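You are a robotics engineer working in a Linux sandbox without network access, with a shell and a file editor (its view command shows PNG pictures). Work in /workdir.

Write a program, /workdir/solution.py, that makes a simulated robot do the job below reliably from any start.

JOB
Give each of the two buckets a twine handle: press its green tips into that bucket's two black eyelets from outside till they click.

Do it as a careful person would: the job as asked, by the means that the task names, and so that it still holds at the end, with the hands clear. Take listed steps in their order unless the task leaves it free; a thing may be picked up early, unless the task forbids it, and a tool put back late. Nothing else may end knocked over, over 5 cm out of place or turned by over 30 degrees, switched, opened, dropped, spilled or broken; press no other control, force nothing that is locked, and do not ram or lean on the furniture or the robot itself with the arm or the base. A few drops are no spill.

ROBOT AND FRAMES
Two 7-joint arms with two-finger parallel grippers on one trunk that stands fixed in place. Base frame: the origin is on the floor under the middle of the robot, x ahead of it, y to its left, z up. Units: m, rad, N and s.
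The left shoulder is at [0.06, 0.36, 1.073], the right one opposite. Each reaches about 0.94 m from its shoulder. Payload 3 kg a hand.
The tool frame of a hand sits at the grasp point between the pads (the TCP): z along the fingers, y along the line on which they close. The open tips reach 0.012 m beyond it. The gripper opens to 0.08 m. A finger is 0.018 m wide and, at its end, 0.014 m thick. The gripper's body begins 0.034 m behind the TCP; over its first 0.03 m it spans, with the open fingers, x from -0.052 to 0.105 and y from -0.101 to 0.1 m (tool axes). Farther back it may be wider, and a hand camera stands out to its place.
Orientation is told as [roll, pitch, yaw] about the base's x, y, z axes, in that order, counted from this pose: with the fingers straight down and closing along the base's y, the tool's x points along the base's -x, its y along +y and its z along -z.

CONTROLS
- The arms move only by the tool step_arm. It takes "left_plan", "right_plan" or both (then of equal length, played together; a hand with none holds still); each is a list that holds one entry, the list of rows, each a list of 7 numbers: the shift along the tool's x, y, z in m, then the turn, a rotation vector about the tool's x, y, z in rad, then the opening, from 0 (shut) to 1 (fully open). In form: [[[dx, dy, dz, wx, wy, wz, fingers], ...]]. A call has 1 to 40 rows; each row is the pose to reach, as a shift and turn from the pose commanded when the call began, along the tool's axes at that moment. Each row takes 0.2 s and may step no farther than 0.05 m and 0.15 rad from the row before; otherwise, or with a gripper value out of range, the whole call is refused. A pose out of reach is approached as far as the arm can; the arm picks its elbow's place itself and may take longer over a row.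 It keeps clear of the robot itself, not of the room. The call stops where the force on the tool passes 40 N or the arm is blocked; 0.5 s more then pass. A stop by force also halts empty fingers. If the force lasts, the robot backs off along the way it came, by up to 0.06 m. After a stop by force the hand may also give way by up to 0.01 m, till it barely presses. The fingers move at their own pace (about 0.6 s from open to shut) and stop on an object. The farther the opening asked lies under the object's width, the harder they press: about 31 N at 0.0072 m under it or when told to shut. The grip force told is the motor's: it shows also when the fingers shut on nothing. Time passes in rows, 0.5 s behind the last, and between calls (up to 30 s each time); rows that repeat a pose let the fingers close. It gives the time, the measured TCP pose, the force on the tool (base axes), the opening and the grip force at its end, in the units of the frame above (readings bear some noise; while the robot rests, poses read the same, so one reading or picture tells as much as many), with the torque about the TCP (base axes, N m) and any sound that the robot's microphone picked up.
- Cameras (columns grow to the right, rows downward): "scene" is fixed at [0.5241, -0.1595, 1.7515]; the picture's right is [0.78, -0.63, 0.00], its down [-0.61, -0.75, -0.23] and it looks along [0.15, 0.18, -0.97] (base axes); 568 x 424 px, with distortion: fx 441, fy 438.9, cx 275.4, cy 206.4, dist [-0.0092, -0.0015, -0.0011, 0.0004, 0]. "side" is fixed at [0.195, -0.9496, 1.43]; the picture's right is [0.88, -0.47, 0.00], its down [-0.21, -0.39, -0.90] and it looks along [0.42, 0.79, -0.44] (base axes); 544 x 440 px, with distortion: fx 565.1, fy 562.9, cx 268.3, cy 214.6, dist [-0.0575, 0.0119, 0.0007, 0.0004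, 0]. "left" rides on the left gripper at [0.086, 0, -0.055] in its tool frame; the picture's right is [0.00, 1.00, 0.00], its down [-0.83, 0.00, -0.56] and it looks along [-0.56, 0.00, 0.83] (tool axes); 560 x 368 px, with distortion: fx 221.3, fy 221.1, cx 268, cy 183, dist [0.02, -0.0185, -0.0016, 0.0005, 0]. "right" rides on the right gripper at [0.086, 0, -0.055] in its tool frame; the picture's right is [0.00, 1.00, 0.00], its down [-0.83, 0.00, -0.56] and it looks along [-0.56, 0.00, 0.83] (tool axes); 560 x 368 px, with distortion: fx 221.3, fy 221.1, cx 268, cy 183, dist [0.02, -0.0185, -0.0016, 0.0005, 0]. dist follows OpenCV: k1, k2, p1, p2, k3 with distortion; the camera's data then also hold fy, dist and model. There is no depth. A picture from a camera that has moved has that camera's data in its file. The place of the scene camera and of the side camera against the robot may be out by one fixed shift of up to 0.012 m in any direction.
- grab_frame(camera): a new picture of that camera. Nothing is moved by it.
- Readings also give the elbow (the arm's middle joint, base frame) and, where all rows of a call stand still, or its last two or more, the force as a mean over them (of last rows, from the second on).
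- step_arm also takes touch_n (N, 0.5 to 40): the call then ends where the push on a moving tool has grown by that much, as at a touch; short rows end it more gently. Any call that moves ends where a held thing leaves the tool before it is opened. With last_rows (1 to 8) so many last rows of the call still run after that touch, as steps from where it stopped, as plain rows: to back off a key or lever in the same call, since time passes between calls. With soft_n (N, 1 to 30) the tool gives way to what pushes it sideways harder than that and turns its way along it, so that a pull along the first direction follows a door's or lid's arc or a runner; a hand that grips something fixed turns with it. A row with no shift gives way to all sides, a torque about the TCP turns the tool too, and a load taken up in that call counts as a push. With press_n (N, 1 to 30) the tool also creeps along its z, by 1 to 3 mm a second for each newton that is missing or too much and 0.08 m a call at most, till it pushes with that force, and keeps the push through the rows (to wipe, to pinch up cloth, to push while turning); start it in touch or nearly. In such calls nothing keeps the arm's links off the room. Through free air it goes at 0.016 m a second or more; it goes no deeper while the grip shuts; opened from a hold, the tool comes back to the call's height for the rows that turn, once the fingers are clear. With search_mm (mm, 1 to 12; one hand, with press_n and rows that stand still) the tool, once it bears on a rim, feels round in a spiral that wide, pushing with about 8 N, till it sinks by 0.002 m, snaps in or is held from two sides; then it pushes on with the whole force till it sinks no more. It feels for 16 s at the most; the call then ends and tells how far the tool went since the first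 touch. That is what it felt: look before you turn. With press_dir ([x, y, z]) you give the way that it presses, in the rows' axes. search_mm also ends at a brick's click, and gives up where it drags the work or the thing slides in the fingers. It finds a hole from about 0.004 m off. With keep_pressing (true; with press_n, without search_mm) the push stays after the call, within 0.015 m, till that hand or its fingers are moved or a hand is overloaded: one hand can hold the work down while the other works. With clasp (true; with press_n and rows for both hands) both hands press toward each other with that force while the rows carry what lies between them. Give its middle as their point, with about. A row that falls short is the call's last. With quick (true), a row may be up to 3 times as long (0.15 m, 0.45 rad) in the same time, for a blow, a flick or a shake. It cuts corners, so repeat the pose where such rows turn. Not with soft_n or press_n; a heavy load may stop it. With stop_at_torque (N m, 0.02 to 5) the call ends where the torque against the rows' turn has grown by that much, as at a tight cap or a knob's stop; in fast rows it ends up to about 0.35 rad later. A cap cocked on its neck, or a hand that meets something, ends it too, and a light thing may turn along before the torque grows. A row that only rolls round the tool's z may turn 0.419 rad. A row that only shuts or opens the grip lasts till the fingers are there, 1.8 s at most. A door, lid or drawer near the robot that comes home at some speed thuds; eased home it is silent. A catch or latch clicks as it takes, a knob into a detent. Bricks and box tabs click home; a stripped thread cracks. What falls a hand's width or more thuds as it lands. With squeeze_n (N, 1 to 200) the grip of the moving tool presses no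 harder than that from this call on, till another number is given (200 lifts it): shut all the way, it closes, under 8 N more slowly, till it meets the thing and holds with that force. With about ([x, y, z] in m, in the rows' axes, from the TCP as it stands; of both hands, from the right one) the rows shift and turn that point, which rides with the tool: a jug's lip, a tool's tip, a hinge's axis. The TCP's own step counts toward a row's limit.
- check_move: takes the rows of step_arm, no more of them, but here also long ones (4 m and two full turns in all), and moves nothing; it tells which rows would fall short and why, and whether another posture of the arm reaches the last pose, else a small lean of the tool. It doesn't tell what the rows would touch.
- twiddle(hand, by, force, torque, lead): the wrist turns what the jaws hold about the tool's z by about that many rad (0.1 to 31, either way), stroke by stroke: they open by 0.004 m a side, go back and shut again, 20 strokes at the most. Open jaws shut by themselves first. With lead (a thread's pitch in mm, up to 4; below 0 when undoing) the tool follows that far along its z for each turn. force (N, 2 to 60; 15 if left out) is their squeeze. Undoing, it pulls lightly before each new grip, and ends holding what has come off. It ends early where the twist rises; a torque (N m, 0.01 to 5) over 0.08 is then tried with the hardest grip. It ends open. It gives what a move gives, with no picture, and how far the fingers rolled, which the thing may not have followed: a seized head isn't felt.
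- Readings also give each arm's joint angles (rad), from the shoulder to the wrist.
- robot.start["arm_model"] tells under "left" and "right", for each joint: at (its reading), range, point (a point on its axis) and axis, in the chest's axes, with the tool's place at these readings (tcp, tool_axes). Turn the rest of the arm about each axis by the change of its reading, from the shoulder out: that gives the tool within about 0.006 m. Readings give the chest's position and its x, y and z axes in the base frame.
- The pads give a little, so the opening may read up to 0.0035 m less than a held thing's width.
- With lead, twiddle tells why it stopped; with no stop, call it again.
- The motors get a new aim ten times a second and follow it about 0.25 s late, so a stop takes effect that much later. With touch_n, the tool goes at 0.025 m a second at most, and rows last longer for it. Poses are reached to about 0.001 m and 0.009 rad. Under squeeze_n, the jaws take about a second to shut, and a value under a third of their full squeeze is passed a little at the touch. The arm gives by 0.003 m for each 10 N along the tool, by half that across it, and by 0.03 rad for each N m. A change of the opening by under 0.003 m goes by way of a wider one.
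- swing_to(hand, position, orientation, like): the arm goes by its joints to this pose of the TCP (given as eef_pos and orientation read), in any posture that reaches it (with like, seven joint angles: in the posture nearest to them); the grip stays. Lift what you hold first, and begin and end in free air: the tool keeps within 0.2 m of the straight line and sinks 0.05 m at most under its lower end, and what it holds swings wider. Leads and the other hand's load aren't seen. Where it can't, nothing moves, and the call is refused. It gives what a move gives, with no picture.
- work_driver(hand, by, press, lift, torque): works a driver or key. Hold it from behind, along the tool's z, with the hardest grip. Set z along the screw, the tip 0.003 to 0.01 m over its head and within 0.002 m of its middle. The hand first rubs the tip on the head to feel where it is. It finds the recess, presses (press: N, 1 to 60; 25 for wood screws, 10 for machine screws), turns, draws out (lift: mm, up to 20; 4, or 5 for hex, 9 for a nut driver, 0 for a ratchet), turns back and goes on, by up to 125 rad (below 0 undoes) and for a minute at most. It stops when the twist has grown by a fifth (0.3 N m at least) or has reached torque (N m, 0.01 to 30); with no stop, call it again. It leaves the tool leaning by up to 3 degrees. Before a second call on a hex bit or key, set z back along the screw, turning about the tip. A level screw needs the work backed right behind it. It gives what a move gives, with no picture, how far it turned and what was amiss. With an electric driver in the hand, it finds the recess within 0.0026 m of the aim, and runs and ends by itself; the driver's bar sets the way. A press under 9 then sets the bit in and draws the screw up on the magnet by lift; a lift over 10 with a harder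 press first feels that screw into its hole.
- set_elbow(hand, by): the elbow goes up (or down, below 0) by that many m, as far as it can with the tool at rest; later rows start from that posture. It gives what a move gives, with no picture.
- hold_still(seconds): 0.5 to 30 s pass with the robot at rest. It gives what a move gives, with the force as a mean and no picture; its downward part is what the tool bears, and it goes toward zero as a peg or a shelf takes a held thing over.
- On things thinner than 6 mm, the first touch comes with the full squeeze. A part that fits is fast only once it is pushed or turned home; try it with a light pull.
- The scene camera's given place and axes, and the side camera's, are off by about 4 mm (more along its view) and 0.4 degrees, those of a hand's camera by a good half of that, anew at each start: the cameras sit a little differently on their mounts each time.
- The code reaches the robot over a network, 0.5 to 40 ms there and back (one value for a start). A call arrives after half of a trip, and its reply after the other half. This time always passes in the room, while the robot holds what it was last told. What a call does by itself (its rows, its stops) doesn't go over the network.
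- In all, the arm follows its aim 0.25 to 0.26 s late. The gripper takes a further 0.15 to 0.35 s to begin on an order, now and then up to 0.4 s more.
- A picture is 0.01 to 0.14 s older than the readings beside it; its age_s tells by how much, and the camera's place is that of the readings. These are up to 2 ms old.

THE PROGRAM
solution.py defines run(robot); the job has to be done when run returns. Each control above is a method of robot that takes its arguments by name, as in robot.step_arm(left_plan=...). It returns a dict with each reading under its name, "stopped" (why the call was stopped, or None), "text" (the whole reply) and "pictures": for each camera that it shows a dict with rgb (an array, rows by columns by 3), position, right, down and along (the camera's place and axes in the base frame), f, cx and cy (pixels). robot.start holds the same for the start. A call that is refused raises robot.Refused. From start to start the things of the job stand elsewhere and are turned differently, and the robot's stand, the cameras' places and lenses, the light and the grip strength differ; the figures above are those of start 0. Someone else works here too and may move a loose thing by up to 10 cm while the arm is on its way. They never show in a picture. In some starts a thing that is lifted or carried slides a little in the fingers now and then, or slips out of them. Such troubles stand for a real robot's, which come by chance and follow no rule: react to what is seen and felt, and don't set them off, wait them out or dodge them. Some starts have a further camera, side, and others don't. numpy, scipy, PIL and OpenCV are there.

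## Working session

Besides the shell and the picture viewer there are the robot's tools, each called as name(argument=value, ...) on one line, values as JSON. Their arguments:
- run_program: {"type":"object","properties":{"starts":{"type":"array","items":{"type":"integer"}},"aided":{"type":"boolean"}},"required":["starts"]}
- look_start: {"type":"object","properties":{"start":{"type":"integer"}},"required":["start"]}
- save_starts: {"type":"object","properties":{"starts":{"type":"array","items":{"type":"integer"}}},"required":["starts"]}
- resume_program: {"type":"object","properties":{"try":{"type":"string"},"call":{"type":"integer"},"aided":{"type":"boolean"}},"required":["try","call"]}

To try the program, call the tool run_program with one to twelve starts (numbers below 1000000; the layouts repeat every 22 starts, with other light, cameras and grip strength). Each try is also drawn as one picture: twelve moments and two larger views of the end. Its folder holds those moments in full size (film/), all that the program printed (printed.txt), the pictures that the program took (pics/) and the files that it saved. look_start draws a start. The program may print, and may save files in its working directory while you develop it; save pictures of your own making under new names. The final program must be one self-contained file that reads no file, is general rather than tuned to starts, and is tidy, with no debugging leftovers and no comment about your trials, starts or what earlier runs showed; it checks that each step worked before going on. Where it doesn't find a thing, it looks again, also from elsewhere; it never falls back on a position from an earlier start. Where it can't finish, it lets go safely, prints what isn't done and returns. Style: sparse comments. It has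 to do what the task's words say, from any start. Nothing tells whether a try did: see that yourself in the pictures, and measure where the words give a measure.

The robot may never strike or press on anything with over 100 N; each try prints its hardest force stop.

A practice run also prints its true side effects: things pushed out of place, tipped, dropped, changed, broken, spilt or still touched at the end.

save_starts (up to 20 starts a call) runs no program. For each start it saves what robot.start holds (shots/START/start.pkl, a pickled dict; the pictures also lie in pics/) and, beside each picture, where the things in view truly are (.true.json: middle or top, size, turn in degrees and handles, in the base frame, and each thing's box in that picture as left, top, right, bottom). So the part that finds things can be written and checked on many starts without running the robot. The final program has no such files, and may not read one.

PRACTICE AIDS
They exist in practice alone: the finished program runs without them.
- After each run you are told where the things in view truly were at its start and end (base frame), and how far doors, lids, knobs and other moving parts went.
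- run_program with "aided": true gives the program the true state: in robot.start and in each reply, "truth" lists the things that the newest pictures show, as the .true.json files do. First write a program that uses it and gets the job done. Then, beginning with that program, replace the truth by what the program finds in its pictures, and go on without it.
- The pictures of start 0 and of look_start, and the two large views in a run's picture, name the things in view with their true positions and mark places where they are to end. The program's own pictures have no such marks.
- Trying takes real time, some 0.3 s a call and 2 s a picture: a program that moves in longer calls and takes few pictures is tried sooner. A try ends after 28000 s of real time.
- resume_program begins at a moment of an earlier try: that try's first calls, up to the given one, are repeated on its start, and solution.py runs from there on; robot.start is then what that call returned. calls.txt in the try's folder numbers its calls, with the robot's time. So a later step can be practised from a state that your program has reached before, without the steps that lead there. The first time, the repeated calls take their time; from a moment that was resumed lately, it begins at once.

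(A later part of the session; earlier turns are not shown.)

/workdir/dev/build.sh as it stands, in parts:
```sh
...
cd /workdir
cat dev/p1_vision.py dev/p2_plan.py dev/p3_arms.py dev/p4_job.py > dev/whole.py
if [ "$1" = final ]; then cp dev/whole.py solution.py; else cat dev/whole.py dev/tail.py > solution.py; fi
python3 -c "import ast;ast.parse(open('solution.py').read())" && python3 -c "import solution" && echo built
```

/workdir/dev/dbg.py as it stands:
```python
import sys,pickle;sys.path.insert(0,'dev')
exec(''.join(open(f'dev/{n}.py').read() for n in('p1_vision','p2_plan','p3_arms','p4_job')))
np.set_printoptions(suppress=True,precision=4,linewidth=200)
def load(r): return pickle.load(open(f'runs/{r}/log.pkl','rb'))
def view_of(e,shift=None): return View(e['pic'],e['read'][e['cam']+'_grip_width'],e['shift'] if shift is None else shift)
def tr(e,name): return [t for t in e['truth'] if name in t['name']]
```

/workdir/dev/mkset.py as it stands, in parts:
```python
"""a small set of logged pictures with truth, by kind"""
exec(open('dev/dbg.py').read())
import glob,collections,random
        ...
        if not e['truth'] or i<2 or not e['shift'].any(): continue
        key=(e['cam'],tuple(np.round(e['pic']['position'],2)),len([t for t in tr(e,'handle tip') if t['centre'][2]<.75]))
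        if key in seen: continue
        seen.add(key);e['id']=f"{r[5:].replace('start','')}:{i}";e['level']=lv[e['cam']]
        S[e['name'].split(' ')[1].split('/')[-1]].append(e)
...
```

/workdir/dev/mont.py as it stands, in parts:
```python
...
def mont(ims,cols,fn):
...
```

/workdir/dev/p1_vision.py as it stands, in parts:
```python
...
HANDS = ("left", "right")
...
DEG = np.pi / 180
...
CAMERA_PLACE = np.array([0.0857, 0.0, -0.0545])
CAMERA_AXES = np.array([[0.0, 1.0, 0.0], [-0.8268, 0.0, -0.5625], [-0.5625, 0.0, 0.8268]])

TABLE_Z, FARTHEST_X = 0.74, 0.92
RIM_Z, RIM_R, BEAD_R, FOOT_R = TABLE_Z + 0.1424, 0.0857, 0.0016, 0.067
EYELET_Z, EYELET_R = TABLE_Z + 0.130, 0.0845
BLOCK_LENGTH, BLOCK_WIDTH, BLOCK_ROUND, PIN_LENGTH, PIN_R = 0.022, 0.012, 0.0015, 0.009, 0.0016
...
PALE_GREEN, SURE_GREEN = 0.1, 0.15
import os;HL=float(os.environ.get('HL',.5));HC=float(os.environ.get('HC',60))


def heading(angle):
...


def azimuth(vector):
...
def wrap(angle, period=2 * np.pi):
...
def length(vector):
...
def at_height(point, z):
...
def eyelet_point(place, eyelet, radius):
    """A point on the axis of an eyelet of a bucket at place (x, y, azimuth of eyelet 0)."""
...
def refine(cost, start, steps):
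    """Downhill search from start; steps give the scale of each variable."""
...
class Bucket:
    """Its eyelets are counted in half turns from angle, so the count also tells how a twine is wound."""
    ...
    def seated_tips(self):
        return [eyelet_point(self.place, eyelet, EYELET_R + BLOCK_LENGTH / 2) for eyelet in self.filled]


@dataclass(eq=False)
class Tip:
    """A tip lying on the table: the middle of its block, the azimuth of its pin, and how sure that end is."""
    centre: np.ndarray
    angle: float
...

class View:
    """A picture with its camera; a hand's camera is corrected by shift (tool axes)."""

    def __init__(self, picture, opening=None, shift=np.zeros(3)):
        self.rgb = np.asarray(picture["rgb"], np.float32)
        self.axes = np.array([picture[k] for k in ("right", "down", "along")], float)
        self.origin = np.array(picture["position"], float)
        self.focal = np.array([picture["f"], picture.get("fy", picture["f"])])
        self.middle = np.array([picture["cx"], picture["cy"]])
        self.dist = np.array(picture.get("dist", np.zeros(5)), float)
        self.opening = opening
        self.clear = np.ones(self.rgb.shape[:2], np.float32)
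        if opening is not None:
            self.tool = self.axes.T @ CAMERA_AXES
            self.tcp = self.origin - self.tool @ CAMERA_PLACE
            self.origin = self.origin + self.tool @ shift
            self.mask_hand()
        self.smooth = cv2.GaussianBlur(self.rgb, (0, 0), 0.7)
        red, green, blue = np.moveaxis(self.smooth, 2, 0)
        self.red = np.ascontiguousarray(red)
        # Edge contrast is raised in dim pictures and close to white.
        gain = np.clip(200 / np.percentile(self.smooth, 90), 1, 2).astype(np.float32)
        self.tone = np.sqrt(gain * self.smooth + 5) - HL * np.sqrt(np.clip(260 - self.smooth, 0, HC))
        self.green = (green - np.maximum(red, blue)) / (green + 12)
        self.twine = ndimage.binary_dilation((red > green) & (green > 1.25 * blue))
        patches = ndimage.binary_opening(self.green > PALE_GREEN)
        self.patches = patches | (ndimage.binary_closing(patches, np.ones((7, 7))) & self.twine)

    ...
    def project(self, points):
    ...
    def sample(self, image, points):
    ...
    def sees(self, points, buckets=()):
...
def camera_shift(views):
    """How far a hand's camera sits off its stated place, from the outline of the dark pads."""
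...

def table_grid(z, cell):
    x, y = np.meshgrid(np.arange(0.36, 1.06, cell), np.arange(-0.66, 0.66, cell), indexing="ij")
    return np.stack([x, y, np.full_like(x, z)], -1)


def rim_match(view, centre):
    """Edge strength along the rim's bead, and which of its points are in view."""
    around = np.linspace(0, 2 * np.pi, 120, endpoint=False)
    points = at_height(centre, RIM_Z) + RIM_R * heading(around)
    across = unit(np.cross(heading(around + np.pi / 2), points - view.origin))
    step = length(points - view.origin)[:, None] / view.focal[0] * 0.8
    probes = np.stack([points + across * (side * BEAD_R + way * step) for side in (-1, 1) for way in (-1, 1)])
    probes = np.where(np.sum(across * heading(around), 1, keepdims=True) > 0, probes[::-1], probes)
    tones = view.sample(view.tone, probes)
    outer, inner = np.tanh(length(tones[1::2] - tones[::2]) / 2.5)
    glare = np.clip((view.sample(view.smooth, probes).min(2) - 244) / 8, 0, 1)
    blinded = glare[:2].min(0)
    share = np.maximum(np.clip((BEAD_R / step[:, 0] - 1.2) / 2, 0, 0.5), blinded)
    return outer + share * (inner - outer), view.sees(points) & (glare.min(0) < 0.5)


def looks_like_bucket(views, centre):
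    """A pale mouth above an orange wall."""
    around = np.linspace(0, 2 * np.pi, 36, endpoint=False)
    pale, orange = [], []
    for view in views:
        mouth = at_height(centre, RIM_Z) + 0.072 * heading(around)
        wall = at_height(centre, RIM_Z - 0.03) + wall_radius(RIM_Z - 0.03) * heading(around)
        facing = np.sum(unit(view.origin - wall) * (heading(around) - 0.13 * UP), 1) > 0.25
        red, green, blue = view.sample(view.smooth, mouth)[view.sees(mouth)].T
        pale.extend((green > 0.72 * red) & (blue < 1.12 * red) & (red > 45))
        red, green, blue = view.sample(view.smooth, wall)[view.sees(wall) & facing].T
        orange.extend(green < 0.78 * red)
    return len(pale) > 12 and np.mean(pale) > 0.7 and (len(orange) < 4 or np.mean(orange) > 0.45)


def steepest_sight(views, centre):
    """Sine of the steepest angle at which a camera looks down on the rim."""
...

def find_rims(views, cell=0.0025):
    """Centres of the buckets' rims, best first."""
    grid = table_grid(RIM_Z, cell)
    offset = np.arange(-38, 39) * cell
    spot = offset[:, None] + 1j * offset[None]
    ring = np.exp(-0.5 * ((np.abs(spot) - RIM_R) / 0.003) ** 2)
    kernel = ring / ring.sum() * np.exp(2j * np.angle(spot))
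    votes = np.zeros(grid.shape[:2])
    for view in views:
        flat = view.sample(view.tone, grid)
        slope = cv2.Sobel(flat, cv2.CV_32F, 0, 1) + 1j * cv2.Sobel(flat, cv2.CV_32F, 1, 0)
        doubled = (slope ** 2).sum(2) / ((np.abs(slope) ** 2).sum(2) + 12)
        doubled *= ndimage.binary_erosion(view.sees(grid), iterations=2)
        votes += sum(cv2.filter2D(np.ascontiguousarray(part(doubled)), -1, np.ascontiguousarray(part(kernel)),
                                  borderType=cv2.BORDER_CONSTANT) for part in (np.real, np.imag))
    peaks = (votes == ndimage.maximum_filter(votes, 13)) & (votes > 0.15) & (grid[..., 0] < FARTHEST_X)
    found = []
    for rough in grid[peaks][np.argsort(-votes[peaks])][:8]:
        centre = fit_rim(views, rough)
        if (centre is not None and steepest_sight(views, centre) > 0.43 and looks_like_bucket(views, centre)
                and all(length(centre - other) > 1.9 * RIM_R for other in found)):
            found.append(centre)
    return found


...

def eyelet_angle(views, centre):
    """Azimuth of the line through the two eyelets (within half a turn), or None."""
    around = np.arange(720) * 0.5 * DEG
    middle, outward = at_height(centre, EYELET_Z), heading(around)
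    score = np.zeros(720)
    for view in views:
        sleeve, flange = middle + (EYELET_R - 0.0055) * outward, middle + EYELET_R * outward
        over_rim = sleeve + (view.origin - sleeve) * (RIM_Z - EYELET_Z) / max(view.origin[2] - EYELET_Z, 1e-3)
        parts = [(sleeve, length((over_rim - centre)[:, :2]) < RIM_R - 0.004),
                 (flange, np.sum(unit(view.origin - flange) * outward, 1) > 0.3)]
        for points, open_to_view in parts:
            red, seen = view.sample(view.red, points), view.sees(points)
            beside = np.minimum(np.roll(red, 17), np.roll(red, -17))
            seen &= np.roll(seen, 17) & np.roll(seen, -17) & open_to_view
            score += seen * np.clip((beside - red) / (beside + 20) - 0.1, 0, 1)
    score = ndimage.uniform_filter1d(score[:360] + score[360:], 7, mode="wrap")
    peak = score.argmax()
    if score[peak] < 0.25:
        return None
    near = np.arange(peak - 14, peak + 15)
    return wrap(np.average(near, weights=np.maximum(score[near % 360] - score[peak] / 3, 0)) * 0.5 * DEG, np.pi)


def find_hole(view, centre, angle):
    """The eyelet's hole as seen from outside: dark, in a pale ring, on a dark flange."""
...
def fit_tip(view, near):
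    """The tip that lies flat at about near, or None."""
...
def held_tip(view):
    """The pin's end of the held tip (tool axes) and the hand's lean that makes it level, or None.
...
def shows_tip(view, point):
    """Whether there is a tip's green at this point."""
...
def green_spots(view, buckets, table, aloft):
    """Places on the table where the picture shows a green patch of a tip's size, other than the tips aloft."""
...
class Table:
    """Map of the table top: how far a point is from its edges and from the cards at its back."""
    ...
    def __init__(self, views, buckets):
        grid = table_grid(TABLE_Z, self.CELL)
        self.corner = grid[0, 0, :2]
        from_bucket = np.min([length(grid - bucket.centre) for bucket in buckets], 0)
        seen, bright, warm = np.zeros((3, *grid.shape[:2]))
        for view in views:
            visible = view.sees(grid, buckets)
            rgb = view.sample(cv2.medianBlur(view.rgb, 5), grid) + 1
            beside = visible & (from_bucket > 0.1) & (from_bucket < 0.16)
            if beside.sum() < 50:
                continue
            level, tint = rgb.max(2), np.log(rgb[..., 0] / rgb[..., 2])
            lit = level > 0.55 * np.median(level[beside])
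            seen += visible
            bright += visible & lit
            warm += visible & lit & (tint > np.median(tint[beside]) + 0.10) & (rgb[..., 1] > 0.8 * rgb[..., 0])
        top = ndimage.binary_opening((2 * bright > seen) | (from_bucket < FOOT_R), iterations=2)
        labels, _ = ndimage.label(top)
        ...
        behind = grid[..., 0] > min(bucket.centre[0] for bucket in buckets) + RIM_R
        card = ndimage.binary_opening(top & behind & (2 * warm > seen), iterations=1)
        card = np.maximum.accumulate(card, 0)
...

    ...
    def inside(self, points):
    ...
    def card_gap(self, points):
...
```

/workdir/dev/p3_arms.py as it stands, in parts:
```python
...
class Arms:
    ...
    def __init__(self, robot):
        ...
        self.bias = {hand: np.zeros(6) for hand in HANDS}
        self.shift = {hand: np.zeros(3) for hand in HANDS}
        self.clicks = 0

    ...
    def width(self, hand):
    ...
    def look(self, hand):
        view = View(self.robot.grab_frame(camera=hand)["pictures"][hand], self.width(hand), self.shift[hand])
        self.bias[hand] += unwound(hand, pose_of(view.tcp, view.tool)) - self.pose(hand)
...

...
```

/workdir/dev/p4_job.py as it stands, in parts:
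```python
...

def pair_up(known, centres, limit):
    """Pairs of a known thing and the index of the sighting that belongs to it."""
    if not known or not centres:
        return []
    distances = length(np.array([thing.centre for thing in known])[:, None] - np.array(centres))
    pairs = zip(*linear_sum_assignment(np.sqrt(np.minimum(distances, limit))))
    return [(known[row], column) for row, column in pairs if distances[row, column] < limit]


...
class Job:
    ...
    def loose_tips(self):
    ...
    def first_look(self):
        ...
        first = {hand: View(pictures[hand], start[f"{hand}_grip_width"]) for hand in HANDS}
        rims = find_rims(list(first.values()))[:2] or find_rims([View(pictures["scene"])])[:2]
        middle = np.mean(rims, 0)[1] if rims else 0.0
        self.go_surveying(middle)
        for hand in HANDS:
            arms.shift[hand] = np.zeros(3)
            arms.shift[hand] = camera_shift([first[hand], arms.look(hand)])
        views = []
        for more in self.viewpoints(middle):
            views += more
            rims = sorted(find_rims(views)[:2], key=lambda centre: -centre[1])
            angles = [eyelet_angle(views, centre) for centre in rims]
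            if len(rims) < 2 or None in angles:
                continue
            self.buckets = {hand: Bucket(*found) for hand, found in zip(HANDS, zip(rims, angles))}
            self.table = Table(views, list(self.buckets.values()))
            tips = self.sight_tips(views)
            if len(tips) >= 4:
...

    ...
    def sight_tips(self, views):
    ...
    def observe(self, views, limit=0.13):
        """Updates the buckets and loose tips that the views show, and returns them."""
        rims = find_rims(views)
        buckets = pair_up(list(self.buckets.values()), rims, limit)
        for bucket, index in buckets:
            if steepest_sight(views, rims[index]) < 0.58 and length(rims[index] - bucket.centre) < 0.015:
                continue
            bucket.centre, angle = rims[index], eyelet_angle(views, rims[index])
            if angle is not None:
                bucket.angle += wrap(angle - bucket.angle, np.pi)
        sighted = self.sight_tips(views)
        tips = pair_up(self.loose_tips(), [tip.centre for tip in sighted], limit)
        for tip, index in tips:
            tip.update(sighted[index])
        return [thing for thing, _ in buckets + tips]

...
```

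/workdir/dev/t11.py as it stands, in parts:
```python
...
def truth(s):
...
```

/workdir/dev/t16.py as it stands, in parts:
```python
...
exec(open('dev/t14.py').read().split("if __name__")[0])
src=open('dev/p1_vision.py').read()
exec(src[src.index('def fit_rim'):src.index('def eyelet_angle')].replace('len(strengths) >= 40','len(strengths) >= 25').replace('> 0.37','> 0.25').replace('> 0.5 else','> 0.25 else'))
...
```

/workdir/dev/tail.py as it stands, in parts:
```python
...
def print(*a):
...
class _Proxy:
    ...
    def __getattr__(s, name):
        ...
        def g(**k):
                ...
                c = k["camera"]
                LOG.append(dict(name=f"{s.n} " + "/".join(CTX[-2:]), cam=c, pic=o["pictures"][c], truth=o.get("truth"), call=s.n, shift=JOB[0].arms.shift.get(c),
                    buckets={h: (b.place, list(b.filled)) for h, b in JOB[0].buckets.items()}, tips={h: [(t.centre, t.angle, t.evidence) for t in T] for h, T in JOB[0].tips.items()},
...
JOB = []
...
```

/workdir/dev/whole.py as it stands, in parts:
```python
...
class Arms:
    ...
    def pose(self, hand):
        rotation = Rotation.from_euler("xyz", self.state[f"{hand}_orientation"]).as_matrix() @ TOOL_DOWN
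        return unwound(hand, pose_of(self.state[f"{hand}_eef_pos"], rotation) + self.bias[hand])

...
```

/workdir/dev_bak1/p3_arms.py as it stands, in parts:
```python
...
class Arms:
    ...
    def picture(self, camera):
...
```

```bash
cd /workdir && python3 - <<'E'
p='dev/p1_vision.py';s=open(p).read()
def rep(a,b):
    global s
    assert s.count(a)==1,a
    s=s.replace(a,b)
rep("import os;HL=float(os.environ.get('HL',.5));HC=float(os.environ.get('HC',60))\n","")
rep("""CAMERA_AXES = np.array([[0.0, 1.0, 0.0], [-0.8268, 0.0, -0.5625], [-0.5625, 0.0, 0.8268]])
""","""CAMERA_AXES = np.array([[0.0, 1.0, 0.0], [-0.8268, 0.0, -0.5625], [-0.5625, 0.0, 0.8268]])
HAND_COLOUR = np.array([1.08, 1.0, 0.95])
""")
rep('''class View:
    """A picture with its camera; a hand's camera is corrected by shift (tool axes)."""

    def __init__(self, picture, opening=None, shift=np.zeros(3)):
        self.rgb = np.asarray(picture["rgb"], np.float32)
''','''# Corrections for a hand's camera: its place (tool axes) and its three colours.
Trim = namedtuple("Trim", "shift gains", defaults=(np.zeros(3), np.ones(3)))


class View:
    """A picture with its camera; opening is that of the hand on which it rides."""

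    def __init__(self, picture, opening=None, trim=Trim()):
        taken = np.asarray(picture["rgb"], np.float32)
        self.rgb = np.minimum(taken * trim.gains, 255, dtype=np.float32)
''')
rep("self.tool @ shift\n","self.tool @ trim.shift\n")
rep("""        # Edge contrast is raised in dim pictures and close to white.
        gain = np.clip(200 / np.percentile(self.smooth, 90), 1, 2).astype(np.float32)
        self.tone = np.sqrt(gain * self.smooth + 5) - HL * np.sqrt(np.clip(260 - self.smooth, 0, HC))
""","""        # The tone stretches shadows and highlights, so that edges show in both.
        headroom = cv2.GaussianBlur(255 - taken, (0, 0), 0.7)
        self.tone = np.sqrt(self.smooth + 5) - 0.5 * np.sqrt(np.minimum(headroom, 55) + 5)
        self.glare = np.clip((11 - headroom.max(2)) / 8, 0, 1)
""")
rep("    glare = np.clip((view.sample(view.smooth, probes).min(2) - 244) / 8, 0, 1)\n    blinded = glare[:2].min(0)\n    share = np.maximum(np.clip((BEAD_R / step[:, 0] - 1.2) / 2, 0, 0.5), blinded)\n",
"    glare = view.sample(view.glare, probes)\n    share = np.maximum(np.clip((BEAD_R / step[:, 0] - 1.2) / 2, 0, 0.5), glare[:2].min(0))\n")
rep('''    """Edge strength along the rim's bead, and which of its points are in view."""''','''    """Edge strength along the rim's bead, and which of its points are in view and not lost in glare."""''')
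rep('''def table_grid(z, cell):''','''def camera_gains(view):
    """Gains that take out a camera's colour cast, judged by its grey hand, and brighten it if it is dim."""
    hand = view.smooth[view.clear == 0] + 1
    gains = HAND_COLOUR / np.median(hand / hand[:, 1:2], 0)
    return gains * max(1 / gains.min(), 190 / np.percentile(view.smooth @ gains / 3, 90))


def table_grid(z, cell):''')
rep("pale.extend((green > 0.72 * red) & (blue < 1.12 * red) & (red > 45))","pale.extend((green > 0.72 * red) & (blue > 0.65 * green) & (blue < 1.12 * red) & (red > 45))")
rep("np.mean(orange) > 0.45)","np.mean(orange) > 0.3)")
a=s.index('def find_rims');b=s.index('def eyelet_angle')
s=s[:a]+'''def rim_votes(views, cell=0.0025):
    """Places where edges line up in a ring of the rim's size, best first."""
    grid = table_grid(RIM_Z, cell)
    offset = np.arange(-38, 39) * cell
    spot = offset[:, None] + 1j * offset[None]
    ring = np.exp(-0.5 * ((np.abs(spot) - RIM_R) / 0.003) ** 2)
    kernel = ring / ring.sum() * np.exp(2j * np.angle(spot))
    votes = np.zeros(grid.shape[:2])
    for view in views:
        flat = view.sample(view.tone, grid)
        slope = cv2.Sobel(flat, cv2.CV_32F, 0, 1) + 1j * cv2.Sobel(flat, cv2.CV_32F, 1, 0)
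        doubled = (slope ** 2).sum(2) / ((np.abs(slope) ** 2).sum(2) + 12)
        doubled *= ndimage.binary_erosion(view.sees(grid), iterations=2)
        votes += sum(cv2.filter2D(np.ascontiguousarray(part(doubled)), -1, np.ascontiguousarray(part(kernel)),
                                  borderType=cv2.BORDER_CONSTANT) for part in (np.real, np.imag))
    peaks = (votes == ndimage.maximum_filter(votes, 13)) & (votes > 0.15) & (grid[..., 0] < FARTHEST_X)
    return grid[peaks][np.argsort(-votes[peaks])]


def fit_rim(views, rough):
    """Centre of the best ring within a few millimetres of rough, and its edge strengths."""
    def strengths(xy):
        return np.concatenate([strength[seen] for strength, seen in (rim_match(view, xy) for view in views)])

    def cost(xy):
        return -strengths(xy).sum()

    starts = [rough[:2] + step for step in itertools.product(np.linspace(-0.004, 0.004, 5), repeat=2)]
    centre = at_height(refine(cost, min(starts, key=cost), [0.001, 0.001])[0], TABLE_Z)
    return centre, strengths(centre)


def find_buckets(views, expected=()):
    """The buckets in view, clearest first. One that stands where it is expected needn't show an eyelet."""
    rings = [fit_rim(views, rough) for rough in [*expected, *rim_votes(views)[:8]]]
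    rings = [(centre, edges) for centre, edges in rings if len(edges) >= 30 and steepest_sight(views, centre) > 0.43]
    found = []
    for centre, edges in sorted(rings, key=lambda ring: -np.sum(ring[1] - 0.25)):
        if all(length(centre - other.centre) > 1.9 * RIM_R for other in found) and looks_like_bucket(views, centre):
            angle = eyelet_angle(views, centre)
            in_place = any(length(centre - place) < 0.015 for place in expected)
            if edges.mean() > (0.37 if in_place else 0.45) and (in_place or angle is not None):
                found.append(Bucket(centre, angle))
    return found


'''+s[b:]
open(p,'w').write(s)

p='dev/p3_arms.py';s=open(p).read()
rep("self.shift = {hand: np.zeros(3) for hand in HANDS}","self.trim = {hand: Trim() for hand in HANDS}")
rep("self.width(hand), self.shift[hand])","self.width(hand), self.trim[hand])")
open(p,'w').write(s)

p='dev/p4_job.py';s=open(p).read()
rep('''        rims = find_rims(list(first.values()))[:2] or find_rims([View(pictures["scene"])])[:2]
        middle = np.mean(rims, 0)[1] if rims else 0.0
''','''        buckets = find_buckets(list(first.values()))[:2] or find_buckets([View(pictures["scene"])])[:2]
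        middle = np.mean([bucket.centre[1] for bucket in buckets] or [0.0])
''')
rep('''            arms.shift[hand] = np.zeros(3)
            arms.shift[hand] = camera_shift([first[hand], arms.look(hand)])
''','''            arms.trim[hand] = Trim()
            view = arms.look(hand)
            arms.trim[hand] = Trim(camera_shift([first[hand], view]), camera_gains(view))
''')
rep('''            rims = sorted(find_rims(views)[:2], key=lambda centre: -centre[1])
            angles = [eyelet_angle(views, centre) for centre in rims]
            if len(rims) < 2 or None in angles:
                continue
            self.buckets = {hand: Bucket(*found) for hand, found in zip(HANDS, zip(rims, angles))}
            self.table = Table(views, list(self.buckets.values()))
''','''            buckets = sorted(find_buckets(views)[:2], key=lambda bucket: -bucket.centre[1])
            if len(buckets) < 2:
                continue
            self.buckets, self.table = dict(zip(HANDS, buckets)), Table(views, buckets)
''')
rep('''        rims = find_rims(views)
        buckets = pair_up(list(self.buckets.values()), rims, limit)
        for bucket, index in buckets:
            if steepest_sight(views, rims[index]) < 0.58 and length(rims[index] - bucket.centre) < 0.015:
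                continue
            bucket.centre, angle = rims[index], eyelet_angle(views, rims[index])
            if angle is not None:
                bucket.angle += wrap(angle - bucket.angle, np.pi)
        sighted = self.sight_tips(views)
        tips = pair_up(self.loose_tips(), [tip.centre for tip in sighted], limit)
        for tip, index in tips:
            tip.update(sighted[index])
''','''        known = list(self.buckets.values())
        buckets = pair_up(known, find_buckets(views, [bucket.centre for bucket in known]), limit)
        for bucket, seen in buckets:
            if steepest_sight(views, seen.centre) > 0.58 or length(seen.centre - bucket.centre) > 0.015:
                bucket.update(seen)
        tips = pair_up(self.loose_tips(), self.sight_tips(views), limit)
        for tip, seen in tips:
            tip.update(seen)
''')
rep('''def pair_up(known, centres, limit):
    """Pairs of a known thing and the index of the sighting that belongs to it."""
    if not known or not centres:
        return []
    distances = length(np.array([thing.centre for thing in known])[:, None] - np.array(centres))
    pairs = zip(*linear_sum_assignment(np.sqrt(np.minimum(distances, limit))))
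    return [(known[row], column) for row, column in pairs if distances[row, column] < limit]
''','''def pair_up(known, sighted, limit):
    """Pairs of a known thing and the sighting that belongs to it."""
    if not known or not sighted:
        return []
    distances = np.array([[length(thing.centre - seen.centre) for seen in sighted] for thing in known])
    pairs = zip(*linear_sum_assignment(np.sqrt(np.minimum(distances, limit))))
    return [(known[row], sighted[column]) for row, column in pairs if distances[row, column] < limit]
''')
open(p,'w').write(s)
p='dev/p1_vision.py';s=open(p).read()
rep('''        return [eyelet_point(self.place, eyelet, EYELET_R + BLOCK_LENGTH / 2) for eyelet in self.filled]
''','''        return [eyelet_point(self.place, eyelet, EYELET_R + BLOCK_LENGTH / 2) for eyelet in self.filled]

    def update(self, seen):
        self.centre = seen.centre
        if seen.angle is not None:
            self.angle += wrap(seen.angle - self.angle, np.pi)
''')
open(p,'w').write(s)

p='dev/tail.py';s=open(p).read()
rep("shift=JOB[0].arms.shift.get(c),","shift=JOB[0].arms.trim[c].shift, gains=JOB[0].arms.trim[c].gains,")
open(p,'w').write(s)
p='dev/dbg.py';s=open(p).read()
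rep("e['shift'] if shift is None else shift)","Trim(e['shift'] if shift is None else shift,e.get('gains',np.ones(3))))\ndef find_rims(vs): return [b.centre for b in find_buckets(vs)]")
open(p,'w').write(s)
p='dev/mkset.py';s=open(p).read()
rep("e['level']=lv[e['cam']]","e['level']=lv[e['cam']];e['ref']=[x for x in L[2:4] if x['cam']==e['cam']][0];e['refs']=L[2:4]")
open(p,'w').write(s)
E
grep -n "shift" dev/faults*.py | head; python3 dev/mkset.py
cat > dev/t14.py <<'E'
"""rims under re-exposure: python3 dev/t14.py KINDS N"""
exec(open('dev/dbg.py').read())
import random,time,multiprocessing as mp
from mont import mont
cv2.setNumThreads(1)
VAR=dict(native=(0,(1,1,1)),dark=(110,(1,1,1)),b270=(270,(1,1,1)),b320=(320,(1,1,1)),red=(150,(1.22,.97,.84)),blue=(230,(.88,1,1.13)),green=(200,(.97,1.06,.97)))
def redo(e,g):
    im=e['pic']['rgb']*g
    im=np.clip(im+np.random.default_rng(0).normal(0,0.7,im.shape),0,255).round().astype(np.uint8)
    return {**e,'pic':{**e['pic'],'rgb':im},'gains':np.ones(3)}
def exposed(e,var):
    level,cast=VAR[var];g=(level or e['level'])/e['level']*np.array(cast)
    return view_of({**redo(e,g),'gains':camera_gains(view_of(redo(e['ref'],g)))})
def one(a):
    e=E[a[0]];v=exposed(e,a[1]);B=tr(e,'eyelet bucket');out=[]
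    exp=[at_height(p,TABLE_Z) for p,_ in e['buckets'].values()] if a[2] else []
    F=find_buckets([v],exp);real=[b['centre'] for b in B]+[p for p,_ in e['buckets'].values()]
    false=sum(all(length(f.centre[:2]-c[:2])>0.012 for c in real) for f in F)
    for b in B:
        c0=np.array(b['centre']);ring=at_height(c0,RIM_Z)+RIM_R*heading(np.arange(36)*10*DEG)
        if steepest_sight([v],c0)<0.6 or v.sees(ring).mean()<0.6: continue
        f=min(F,key=lambda f:length(f.centre[:2]-c0[:2]),default=None)
        if f is None or length(f.centre[:2]-c0[:2])>0.012: out.append((np.nan,np.nan));continue
        out.append((length(f.centre[:2]-c0[:2])*1000,np.nan if f.angle is None else abs(wrap(f.angle/DEG-b['yaw']+135,180))))
    return out,false
def pick(kind,n):
    E=[e for e in S[kind] if e['level']<240];random.seed(0);return random.sample(E,min(len(E),n))
S=pickle.load(open('dev/set.pkl','rb'))
if __name__=='__main__':
    for kind in sys.argv[1].split(','):
        E=pick(kind,int(sys.argv[2]))
        for var in sys.argv[3].split(',') if len(sys.argv)>3 else VAR:
          for known in (1,0):
            with mp.Pool(2) as p: R=p.map(one,[(i,var,known) for i in range(len(E))])
            a=np.array([x for r,_ in R for x in r]+[(0,0)]);ok=~np.isnan(a[:,0])
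            print(kind,var,'known' if known else 'blind','n',len(a)-1,'miss',(~ok).sum(),'false',sum(f for _,f in R),'err',np.percentile(a[ok,0],[50,90,100]).round(1),'noangle',np.isnan(a[ok,1]).sum(),'ang',np.nanmax(a[ok,1]).round(1),
              *[E[i]['id'] for i,(r,f) in enumerate(R) if f][:3])
E
time python3 dev/t14.py grip_bucket,survey 100
```

```text
dev/faults2.py:15:    _note("FAULT force shift", m)
{'first_look': 82, 'grip_bucket': 269, 'take_tip': 252, 'aim': 100, 'fit_tip': 74, 'survey': 299, 'put_down': 15, 'seat_tip': 15}
grip_bucket native known n 101 miss 0 false 0 err [1.1 2.1 4. ] noangle 0 ang 2.4
grip_bucket native blind n 101 miss 0 false 0 err [1.1 2.2 4. ] noangle 0 ang 2.4
grip_bucket dark known n 101 miss 0 false 0 err [1.1 2.1 4.8] noangle 0 ang 2.4
grip_bucket dark blind n 101 miss 5 false 0 err [1.  2.2 4.8] noangle 0 ang 2.4
grip_bucket b270 known n 101 miss 0 false 0 err [1.1 2.1 5. ] noangle 0 ang 2.4
grip_bucket b270 blind n 101 miss 0 false 0 err [1.  2.2 5. ] noangle 0 ang 2.4
grip_bucket b320 known n 101 miss 0 false 0 err [1.  3.  5.3] noangle 0 ang 2.6
grip_bucket b320 blind n 101 miss 1 false 0 err [1.  3.  5.3] noangle 0 ang 2.6
grip_bucket red known n 101 miss 0 false 0 err [1.1 2.1 4.6] noangle 0 ang 2.4
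grip_bucket red blind n 101 miss 3 false 0 err [1.1 2.2 4.3] noangle 0 ang 2.4
grip_bucket blue known n 101 miss 0 false 0 err [1.1 2.1 4.8] noangle 0 ang 2.4
grip_bucket blue blind n 101 miss 0 false 0 err [1.1 2.2 4.9] noangle 0 ang 2.4
grip_bucket green known n 101 miss 0 false 0 err [1.1 2.1 3.2] noangle 0 ang 2.4
grip_bucket green blind n 101 miss 0 false 0 err [1.1 2.2 3.3] noangle 0 ang 2.4
survey native known n 93 miss 0 false 0 err [1.5 2.6 5. ] noangle 14 ang 3.1
survey native blind n 93 miss 14 false 0 err [1.3 2.5 3.1] noangle 0 ang 3.1
survey dark known n 93 miss 0 false 0 err [1.4 2.7 5.2] noangle 14 ang 3.1
survey dark blind n 93 miss 14 false 0 err [1.3 2.6 3.5] noangle 0 ang 3.1
survey b270 known n 93 miss 0 false 1 err [1.5 2.7 3.9] noangle 12 ang 3.2 017_0:11
survey b270 blind n 93 miss 12 false 2 err [1.5 2.7 3.3] noangle 0 ang 3.2 013_14:31 017_0:11
survey b320 known n 93 miss 0 false 2 err [1.5 2.6 3.1] noangle 13 ang 2.4 013_14:31 017_0:11
survey b320 blind n 93 miss 14 false 3 err [1.6 2.5 3. ] noangle 0 ang 2.4 013_14:31 017_0:11 016_11:12
survey red known n 93 miss 0 false 0 err [1.5 2.7 5.6] noangle 13 ang 3.1
survey red blind n 93 miss 13 false 0 err [1.3 2.4 3.5] noangle 0 ang 3.1
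survey blue known n 93 miss 0 false 0 err [1.5 2.7 5.6] noangle 12 ang 3.1
survey blue blind n 93 miss 12 false 0 err [1.4 2.7 3.1] noangle 0 ang 3.1
survey green known n 93 miss 0 false 0 err [1.5 2.7 4.9] noangle 13 ang 3.1
survey green blind n 93 miss 13 false 0 err [1.3 2.5 3.1] noangle 0 ang 3.1
real	6m56.146s
user	12m24.021s
sys	0m48.565s
```

```bash
cd /workdir && python3 - <<'E'
p='dev/p1_vision.py';s=open(p).read()
def rep(a,b):
    global s
    assert s.count(a)==1,a
    s=s.replace(a,b)
rep("""            if edges.mean() > (0.37 if in_place else 0.45) and (in_place or angle is not None):
""","""            if edges.mean() > (0.37 if in_place else 0.7 if angle is None else 0.45):
""")
rep('''    """The buckets in view, clearest first. One that stands where it is expected needn't show an eyelet."""''','''    """The buckets in view, clearest first. A faint rim counts where one is expected or an eyelet shows."""''')
open(p,'w').write(s)
p='dev/p4_job.py';s=open(p).read()
rep('''            buckets = sorted(find_buckets(views)[:2], key=lambda bucket: -bucket.centre[1])
            if len(buckets) < 2:
''','''            buckets = sorted(find_buckets(views)[:2], key=lambda bucket: -bucket.centre[1])
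            if len(buckets) < 2 or any(bucket.angle is None for bucket in buckets):
''')
open(p,'w').write(s)
E
cat > dev/t19.py <<'E'
"""other detectors under re-exposure: tips|aim|seated|table [variants]"""
exec(open('dev/t14.py').read().split("if __name__")[0])
def known(e): return [Bucket(at_height(p,TABLE_Z),p[2],f) for p,f in e['buckets'].values()]
class Open: inside=staticmethod(lambda p:1); card_gap=staticmethod(lambda p:1)
def tips(a):
    e=E[a[0]];v=exposed(e,a[1]);bs=[Bucket(np.array(t['centre']),0) for t in tr(e,'eyelet bucket')];out=[];spots=green_spots(v,bs,Open,[])
    for t in tr(e,'handle tip'):
        c=np.array(t['centre'])
        if c[2]>0.748 or length(c-v.origin)>0.42 or not v.sees(c+0.02*heading(np.arange(8)*np.pi/4),bs).all(): continue
        near=min(spots,key=lambda s:length(s-c),default=None);found=near is not None and length(near-c)<0.012
        f=fit_tip(v,near if found else c+[.002,.001,0])
        if f is None: out.append([not found,1,0,0,np.nan,np.nan]);continue
        da=wrap(f.angle-(t['yaw']+180)*DEG)
        out.append([not found,0,abs(da)>2.6 and f.sure,not f.sure,length((f.centre-c+0.004*heading(f.angle))[:2])*1000,abs(wrap(da,np.pi))/DEG])
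    return out
def aim(a):
    e=E[a[0]];b=known(e)[HANDS.index(e['cam'])];an=b.angle+np.pi*(np.cos(azimuth(np.array(e['read'][e['cam']+'_eef_pos'])-b.centre)-b.angle)<0)
    (h0,o0),(h,o)=[(held_tip(v),find_hole(v,b.centre,an)) for v in(view_of(e),exposed(e,a[1]))]
    return [[h is None and h0 is not None,o is None and o0 is not None,length(h[0]-h0[0])*1000 if h and h0 else np.nan,abs(h[1]-h0[1])/DEG if h and h0 else np.nan,length(o-o0)*1000 if o is not None and o0 is not None else np.nan]]
def seated(a):
    e=E[a[0]];v=exposed(e,a[1]);b=known(e)[HANDS.index(e['cam'])];an=b.angle+np.pi*(np.cos(azimuth(np.array(e['read'][e['cam']+'_eef_pos'])-b.centre)-b.angle)<0)
    p=eyelet_point(np.array([*b.centre[:2],an]),0,EYELET_R+BLOCK_LENGTH/2)
    return [[shows_tip(view_of(e),p) and not shows_tip(v,p)]]
def table(a):
    e=E[a[0]];pair=[x for x in S['first_look'] if x['id'].split(':')[0]==e['id'].split(':')[0] and x['id'].endswith((':2',':3'))][-2:]
    if len(pair)<2: pair=[{**x,'ref':x,'level':np.percentile(x['pic']['rgb'].mean(2),90)} for x in e['refs']]
    v0=[view_of(x) for x in pair];bs=find_buckets(v0)[:2];t0=Table(v0,bs);out=[]
    g=table_grid(0,.005);m=(t0.inside(g)>0)&(g[...,0]<.93)&(np.abs(g[...,1]-np.mean([b.centre[1] for b in bs]))<.3);mc=m&(t0.card_gap(g)<.06)
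    for which in((0,),(1,),(0,1)):
        t=Table([exposed(x,a[1]) if k in which else v0[k] for k,x in enumerate(pair)],bs)
        d=(np.minimum(t.card_gap(g),.08)-np.minimum(t0.card_gap(g),.08))*1000;de=(np.minimum(t.inside(g),.08)-np.minimum(t0.inside(g),.08))[m]*1000
        out.append([d[mc].max(),-d[m].min(),de.max(),-de.min()])
    return out
JOBS=dict(tips=(tips,pick('take_tip',100)+pick('survey',50),'nospot nofit flip unsure | pos ang',4),aim=(aim,pick('aim',100),'noheld nohole | nose lean hole',2),seated=(seated,pick('fit_tip',100),'lost',1),
  table=(table,list({e['id'].split(':')[0]:e for e in S['survey']}.values()),'| card_far card_near edge_far edge_near',0))
if __name__=='__main__':
  for name in sys.argv[1].split(','):
    f,E,head,k=JOBS[name];print(name,head)
    for var in sys.argv[2].split(',') if len(sys.argv)>2 else VAR:
        with mp.Pool(2) as p: R=p.map(f,[(i,var) for i in range(len(E))])
        a=np.array([x for r in R for x in r],float)
        print(' ',var,len(a),a[:,:k].sum(0).astype(int),'|',*[np.nanpercentile(c,[50,90,100]).round(1) for c in a[:,k:].T])
E
time python3 dev/t19.py tips,aim,seated,table
```

```text
tips nospot nofit flip unsure | pos ang
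  native 192 [0 0 9 1] | [1.1 2.  4. ] [ 2.  83.  89.9]
  dark 192 [0 0 9 2] | [1.1 2.  4.1] [ 2.1 82.7 89.9]
  b270 192 [0 0 9 2] | [1.1 2.  3.9] [ 2.  82.9 89.9]
  b320 192 [0 0 9 5] | [1.1 2.1 3.8] [ 1.8 83.  89.9]
  red 192 [0 0 9 1] | [1.1 2.1 3.9] [ 2.  83.  89.9]
  blue 192 [0 0 9 2] | [1.1 2.  3.8] [ 2.1 82.9 89.8]
  green 192 [0 0 9 1] | [1.1 2.  3.9] [ 1.9 82.7 89.9]
aim noheld nohole | nose lean hole
  native 94 [0 0] | [0.  0.  0.1] [0.  0.  0.2] [0.  0.  0.1]
  dark 94 [0 1] | [0.  0.  0.2] [0.  0.  0.7] [0.  0.1 0.1]
  b270 94 [0 0] | [0.  0.  0.1] [0.  0.1 0.3] [0.  0.  0.1]
  b320 94 [0 0] | [0.  0.  0.1] [0.  0.1 0.2] [0.  0.  0.1]
  red 94 [0 1] | [0.  0.  0.1] [0.  0.  0.2] [0.  0.  0.1]
  blue 94 [0 0] | [0.  0.  0.1] [0.  0.  0.2] [0.  0.  0.1]
  green 94 [0 0] | [0.  0.  0.1] [0.  0.  0.1] [0.  0.  0.1]
seated lost
  native 68 [0] |
  dark 68 [0] |
  b270 68 [0] |
  b320 68 [0] |
  red 68 [0] |
  blue 68 [0] |
  green 68 [0] |
table | card_far card_near edge_far edge_nearmultiprocessing.pool.RemoteTraceback: 
"""
Traceback (most recent call last):
  File "/workdir/dev/t19.py", line 32, in table
    out.append([d[mc].max(),-d[m].min(),de.max(),-de.min()])
                ~~~~~~~~~^^
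ValueError: zero-size array to reduction operation maximum which has no identity
"""

The above exception was the direct cause of the following exception:

Traceback (most recent call last):
  File "/workdir/dev/t19.py", line 40, in <module>
    with mp.Pool(2) as p: R=p.map(f,[(i,var) for i in range(len(E))])
                            ~~~~~^^^^^^^^^^^^^^^^^^^^^^^^^^^^^^^^^^^^
ValueError: zero-size array to reduction operation maximum which has no identity

real	2m47.497s
user	4m59.524s
sys	0m21.964s
```

```bash
cd /workdir && sed -i 's/out.append(\[d\[mc\].max(),/out.append([d[mc].max(initial=0),/' dev/t19.py && python3 dev/t19.py table && cat > /tmp/c.py <<'E'
import os;os.chdir('/workdir')
exec(open('dev/t19.py').read().split("if __name__=='__main__':\n  for name")[0])
E=JOBS['tips'][1];ims=[]
for e in E:
    v=exposed(e,'native');bs=[Bucket(np.array(t['centre']),0) for t in tr(e,'eyelet bucket')]
    for t in tr(e,'handle tip'):
        c=np.array(t['centre'])
        if c[2]>0.748 or length(c-v.origin)>0.42 or not v.sees(c+0.02*heading(np.arange(8)*np.pi/4),bs).all(): continue
        f=fit_tip(v,c);da=wrap(f.angle-(t['yaw']+180)*DEG)
        if abs(da)>0.3 and len(ims)<16:
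            im=v.rgb[:,:,::-1].astype(np.uint8).copy();p=v.project(c);k=int(221*0.03/length(c-v.origin))+8
            crop=cv2.resize(cv2.getRectSubPix(im,(2*k,2*k),tuple(map(float,p))),(130,130),interpolation=cv2.INTER_CUBIC)
            q=(v.project(f.centre+0.026*heading(f.angle))-p)*65/k+65;cv2.circle(crop,tuple(q.astype(int).tolist()),3,(0,0,255),-1)
            cv2.putText(crop,f"{e['id']} {da/DEG:.0f}",(2,12),0,.38,(0,255,255));ims.append(crop)
mont(ims,8,'v/m.png')
E
python3 /tmp/c.py
```

```text
table | card_far card_near edge_far edge_near
  native 72 [] | [ 0.   4.8 80. ] [-0.   2.6  4.7] [0. 0. 5.] [-0.   1.8 10. ]
  dark 72 [] | [0.  4.9 5. ] [-0.   4.2 20.6] [0. 0. 5.] [-0.   1.8 10. ]
  b270 72 [] | [28.5 75.  80. ] [-0.  72.4 80. ] [0. 5. 5.] [-0. -0. 10.]
  b320 72 [] | [45. 80. 80.] [-0. 45. 50.] [ 5. 75. 75.] [-0. -0.  0.]
  red 72 [] | [ 0.   4.7 15. ] [-0.   4.2 22.4] [0. 0. 5.] [-0.   1.8 10. ]
  blue 72 [] | [ 4.5 44.2 60.2] [-0. 80. 80.] [0.  4.8 5. ] [-0.  5. 10.]
  green 72 [] | [ 0.  5. 15.] [-0.   4.2  5. ] [0. 0. 5.] [-0.   1.8 10. ]
```

View /workdir/v/m.png

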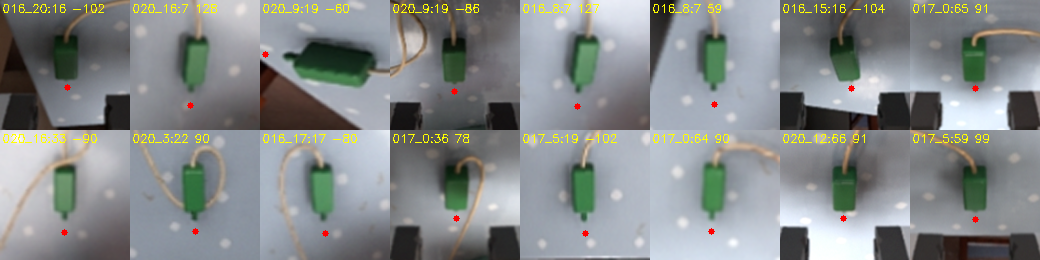

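```bash
cd /workdir && python3 - <<'E'
p='dev/p1_vision.py';s=open(p).read()
def rep(a,b):
    global s
    assert s.count(a)==1,a
    s=s.replace(a,b)
a=s.index("        seen, bright, warm = np.zeros");b=s.index("        top = ndimage.binary_opening((2 * bright")
s=s[:a]+'''        seen, bright, tinted, warm = np.zeros((4, *grid.shape[:2]))
        for view in views:
            visible = view.sees(grid, buckets)
            rgb = view.sample(cv2.medianBlur(view.rgb, 5), grid) + 1
            beside = visible & (from_bucket > 0.1) & (from_bucket < 0.16)
            if beside.sum() < 50:
                continue
            level, tint = rgb.min(2), np.log(rgb[..., 0] / rgb[..., 2])
            lit = level > 0.5 * np.median(level[beside])
            seen += visible
            bright += visible & lit
            readable = visible & (level < 248)
            if (beside & readable & lit).sum() > 20:
                tinted += readable
                warm += readable & lit & (tint > np.median(tint[beside & readable & lit]) + 0.10)
'''+s[b:]
rep("card = ndimage.binary_opening(top & behind & (2 * warm > seen), iterations=1)","card = ndimage.binary_opening(top & behind & (2 * warm > tinted), iterations=1)")
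open(p,'w').write(s)
E
cat > dev/t20.py <<'E'
"""draw table maps: run ids..."""
exec(open('dev/t14.py').read().split("if __name__")[0])
ims=[]
def draw(vs,bs,label):
    t=Table(vs,bs);g=table_grid(TABLE_Z,.005);g2=table_grid(TABLE_Z,.0033)
    im=np.zeros((*g2.shape[:2],3),np.float32)
    for v in vs:
        m=v.sees(g2,bs)&((g2[...,1]>np.mean([b.centre[1] for b in bs]))==(v is vs[0])) | (v.sees(g2,bs)&(im.sum(2)==0));im[m]=v.sample(v.rgb,g2)[m]
    im=im[:,:,::-1].astype(np.uint8).copy()
    for mask,col in((t.inside(g2)>0,(255,0,0)),(t.card_gap(g2)<=0,(0,0,255))):
        cv2.drawContours(im,cv2.findContours(mask.astype(np.uint8),cv2.RETR_LIST,cv2.CHAIN_APPROX_NONE)[0],-1,col,1)
    im=im[::-1,::-1][:190,20:-10].copy();cv2.putText(im,label,(3,186),0,.45,(0,255,255));ims.append(im)
for r in sys.argv[1:]:
    L=load(r);pair=[{**x,'ref':x,'level':np.percentile(x['pic']['rgb'].mean(2),90)} for x in L[2:4]]
    bs=find_buckets([view_of(x) for x in pair])[:2]
    for var in(('native','native'),('b270','b270'),('b320','b320')): draw([exposed(x,v) for x,v in zip(pair,var)],bs,r+' '+var[0])
mont(ims,3,'v/m.png')
E
python3 dev/t19.py table; python3 dev/t20.py 021_start212 016_start13 016_start17 013_start14 018_start201
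```

```text
table | card_far card_near edge_far edge_near
  native 72 [] | [ 0.   4.2 80. ] [-0.   2.2  4.8] [0.  2.7 5. ] [-0.  -0.   1.7]
  dark 72 [] | [0. 3. 5.] [-0.   3.7 70.2] [0.  2.7 5. ] [-0. -0. 10.]
  b270 72 [] | [ 5. 50. 80.] [-0.   6.2 23.3] [0.  2.7 5. ] [-0. -0. 10.]
  b320 72 [] | [39.4 75.  80. ] [-0.  14.1 35.3] [0. 5. 5.] [-0. -0.  0.]
  red 72 [] | [0.  4.2 5. ] [-0.   4.2 65. ] [0.  2.7 5. ] [-0. -0. 10.]
  blue 72 [] | [ 1.8 36.5 80. ] [-0.   4.9 23.3] [0.  2.7 5. ] [-0.  -0.   1.7]
  green 72 [] | [0.  2.9 5. ] [-0.   4.2 65. ] [0.  2.7 5. ] [-0. -0. 10.]
```

View /workdir/v/m.png

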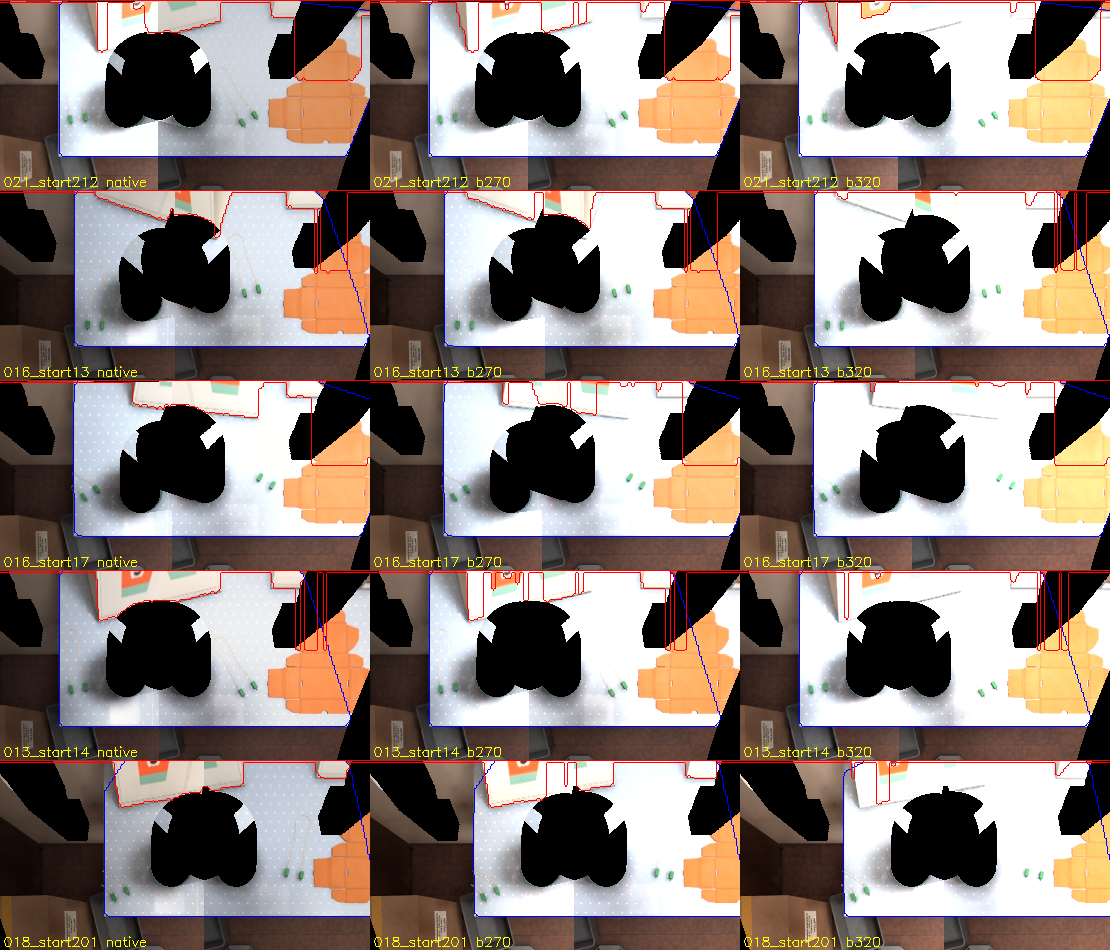

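```bash
cd /workdir && cat dev/t5.py && python3 - <<'E'
exec(open('dev/t11.py').read().split('SH=[]')[0])
for s in range(22):
    T=truth(s);B=[t['centre'] for t in T if 'bucket' in t['name']]
    if s==0: print({t['name'] for t in T})
    C=[t for t in T if 'card' in t['name']]
    print(s,[round(b[0],3) for b in B],[(np.round(c['centre'],3).tolist(),c.get('size'),c.get('yaw')) for c in C][:1])
E
```

```text
import sys,pickle,time;sys.path.insert(0,'dev')
exec(open('dev/p1_vision.py').read()+open('dev/p2_plan.py').read())
from t1 import truth
def st(ss,b):
    f=lambda pl:f"({(pl[0]-b.home[0])*1000:.0f},{(pl[1]-b.home[1])*1000:.0f},{(pl[2]-b.home[2])/DEG:.0f})"
    return 'None' if ss is None else ''.join(s.grip.hand[0]+f(s.end) for s in ss)
def show(p,b):
    if p is None: return 'NONE'
    return f"c{p.cost:.1f} psi{wrap(p.holding.end[2]+p.eyelet*np.pi)/DEG:.0f} off{wrap(p.holding.grip.bearing,np.pi)/DEG:.0f} "+st(p.turning,b)+'|'+st([p.holding],b)
for s in range(22):
    d=pickle.load(open(f'shots/{s}/start.pkl','rb'))
    vs=[View(d['pictures'][h],d[h+'_grip_width']) for h in HANDS]
    bs=sorted([Bucket(c,eyelet_angle(vs,c) or 0) for c in find_rims(vs)[:2]],key=lambda b:-b.centre[1]);tb=Table(vs,bs)
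    T=sorted([t for t in truth(s) if t['name']=='handle tip'],key=lambda t:-t['centre'][1])
    tips=[Tip(np.array(t['centre']),(t['yaw']+180)*DEG) for t in T]
    if s in(1,2,3,8,16,17): tips[0].angle=-150*DEG;tips[1].angle=-150*DEG
    for h,b,o,mine in(('left',bs[0],bs[1],tips[:2]),('right',bs[1],bs[0],tips[2:])):
        b.handled_from=b.place;out=[];t0=time.time()
        for k in range(2):
            P=Planner(tb,b,o,tips);p=P.best_plan(h,mine);out.append(show(p,b)+(f' tw{P.twine_needed(h,p.tip,p.turning[-1].end if p.turning else b.place):.3f}' if k and p else ''))
            if p is None: break
            mine.remove(p.tip);tips=[t for t in tips if t is not p.tip];b.filled.append(p.eyelet);b.centre=at_height(p.holding.end,TABLE_Z);b.angle=p.holding.end[2]
        r=Planner(tb,b,o,tips).route_home(0.025 if h=='left' else 0)
        print(s,h[0],' ; '.join(out),'home',st(r,b),f'{time.time()-t0:.1f}s')
        if r: b.centre=at_height(r[-1].end,TABLE_Z);b.angle=r[-1].end[2]
{'orange treat box left wall top', 'eyelet bucket', 'orange treat box left inner wall', 'handle tip', 'tipped twine', 'orange treat box left outer wall', 'orange treat box left front ear'}
0 [0.71, 0.714] []
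1 [0.71, 0.71] []
2 [0.71, 0.71] []
3 [0.71, 0.71] []
4 [0.71, 0.71] []
5 [0.71, 0.71] []
6 [0.71, 0.71] []
7 [0.724, 0.71] []
8 [0.702, 0.71] []
9 [0.71, 0.758] []
10 [0.71, 0.71] []
11 [0.71, 0.729] []
12 [0.702, 0.71] []
13 [0.724, 0.696] []
14 [0.71, 0.71] []
15 [0.736, 0.754] []
16 [0.71, 0.729] []
17 [0.723, 0.691] []
18 [0.723] []
19 [0.71, 0.71] []
20 [0.703, 0.751] []
21 [0.713, 0.71] []
```

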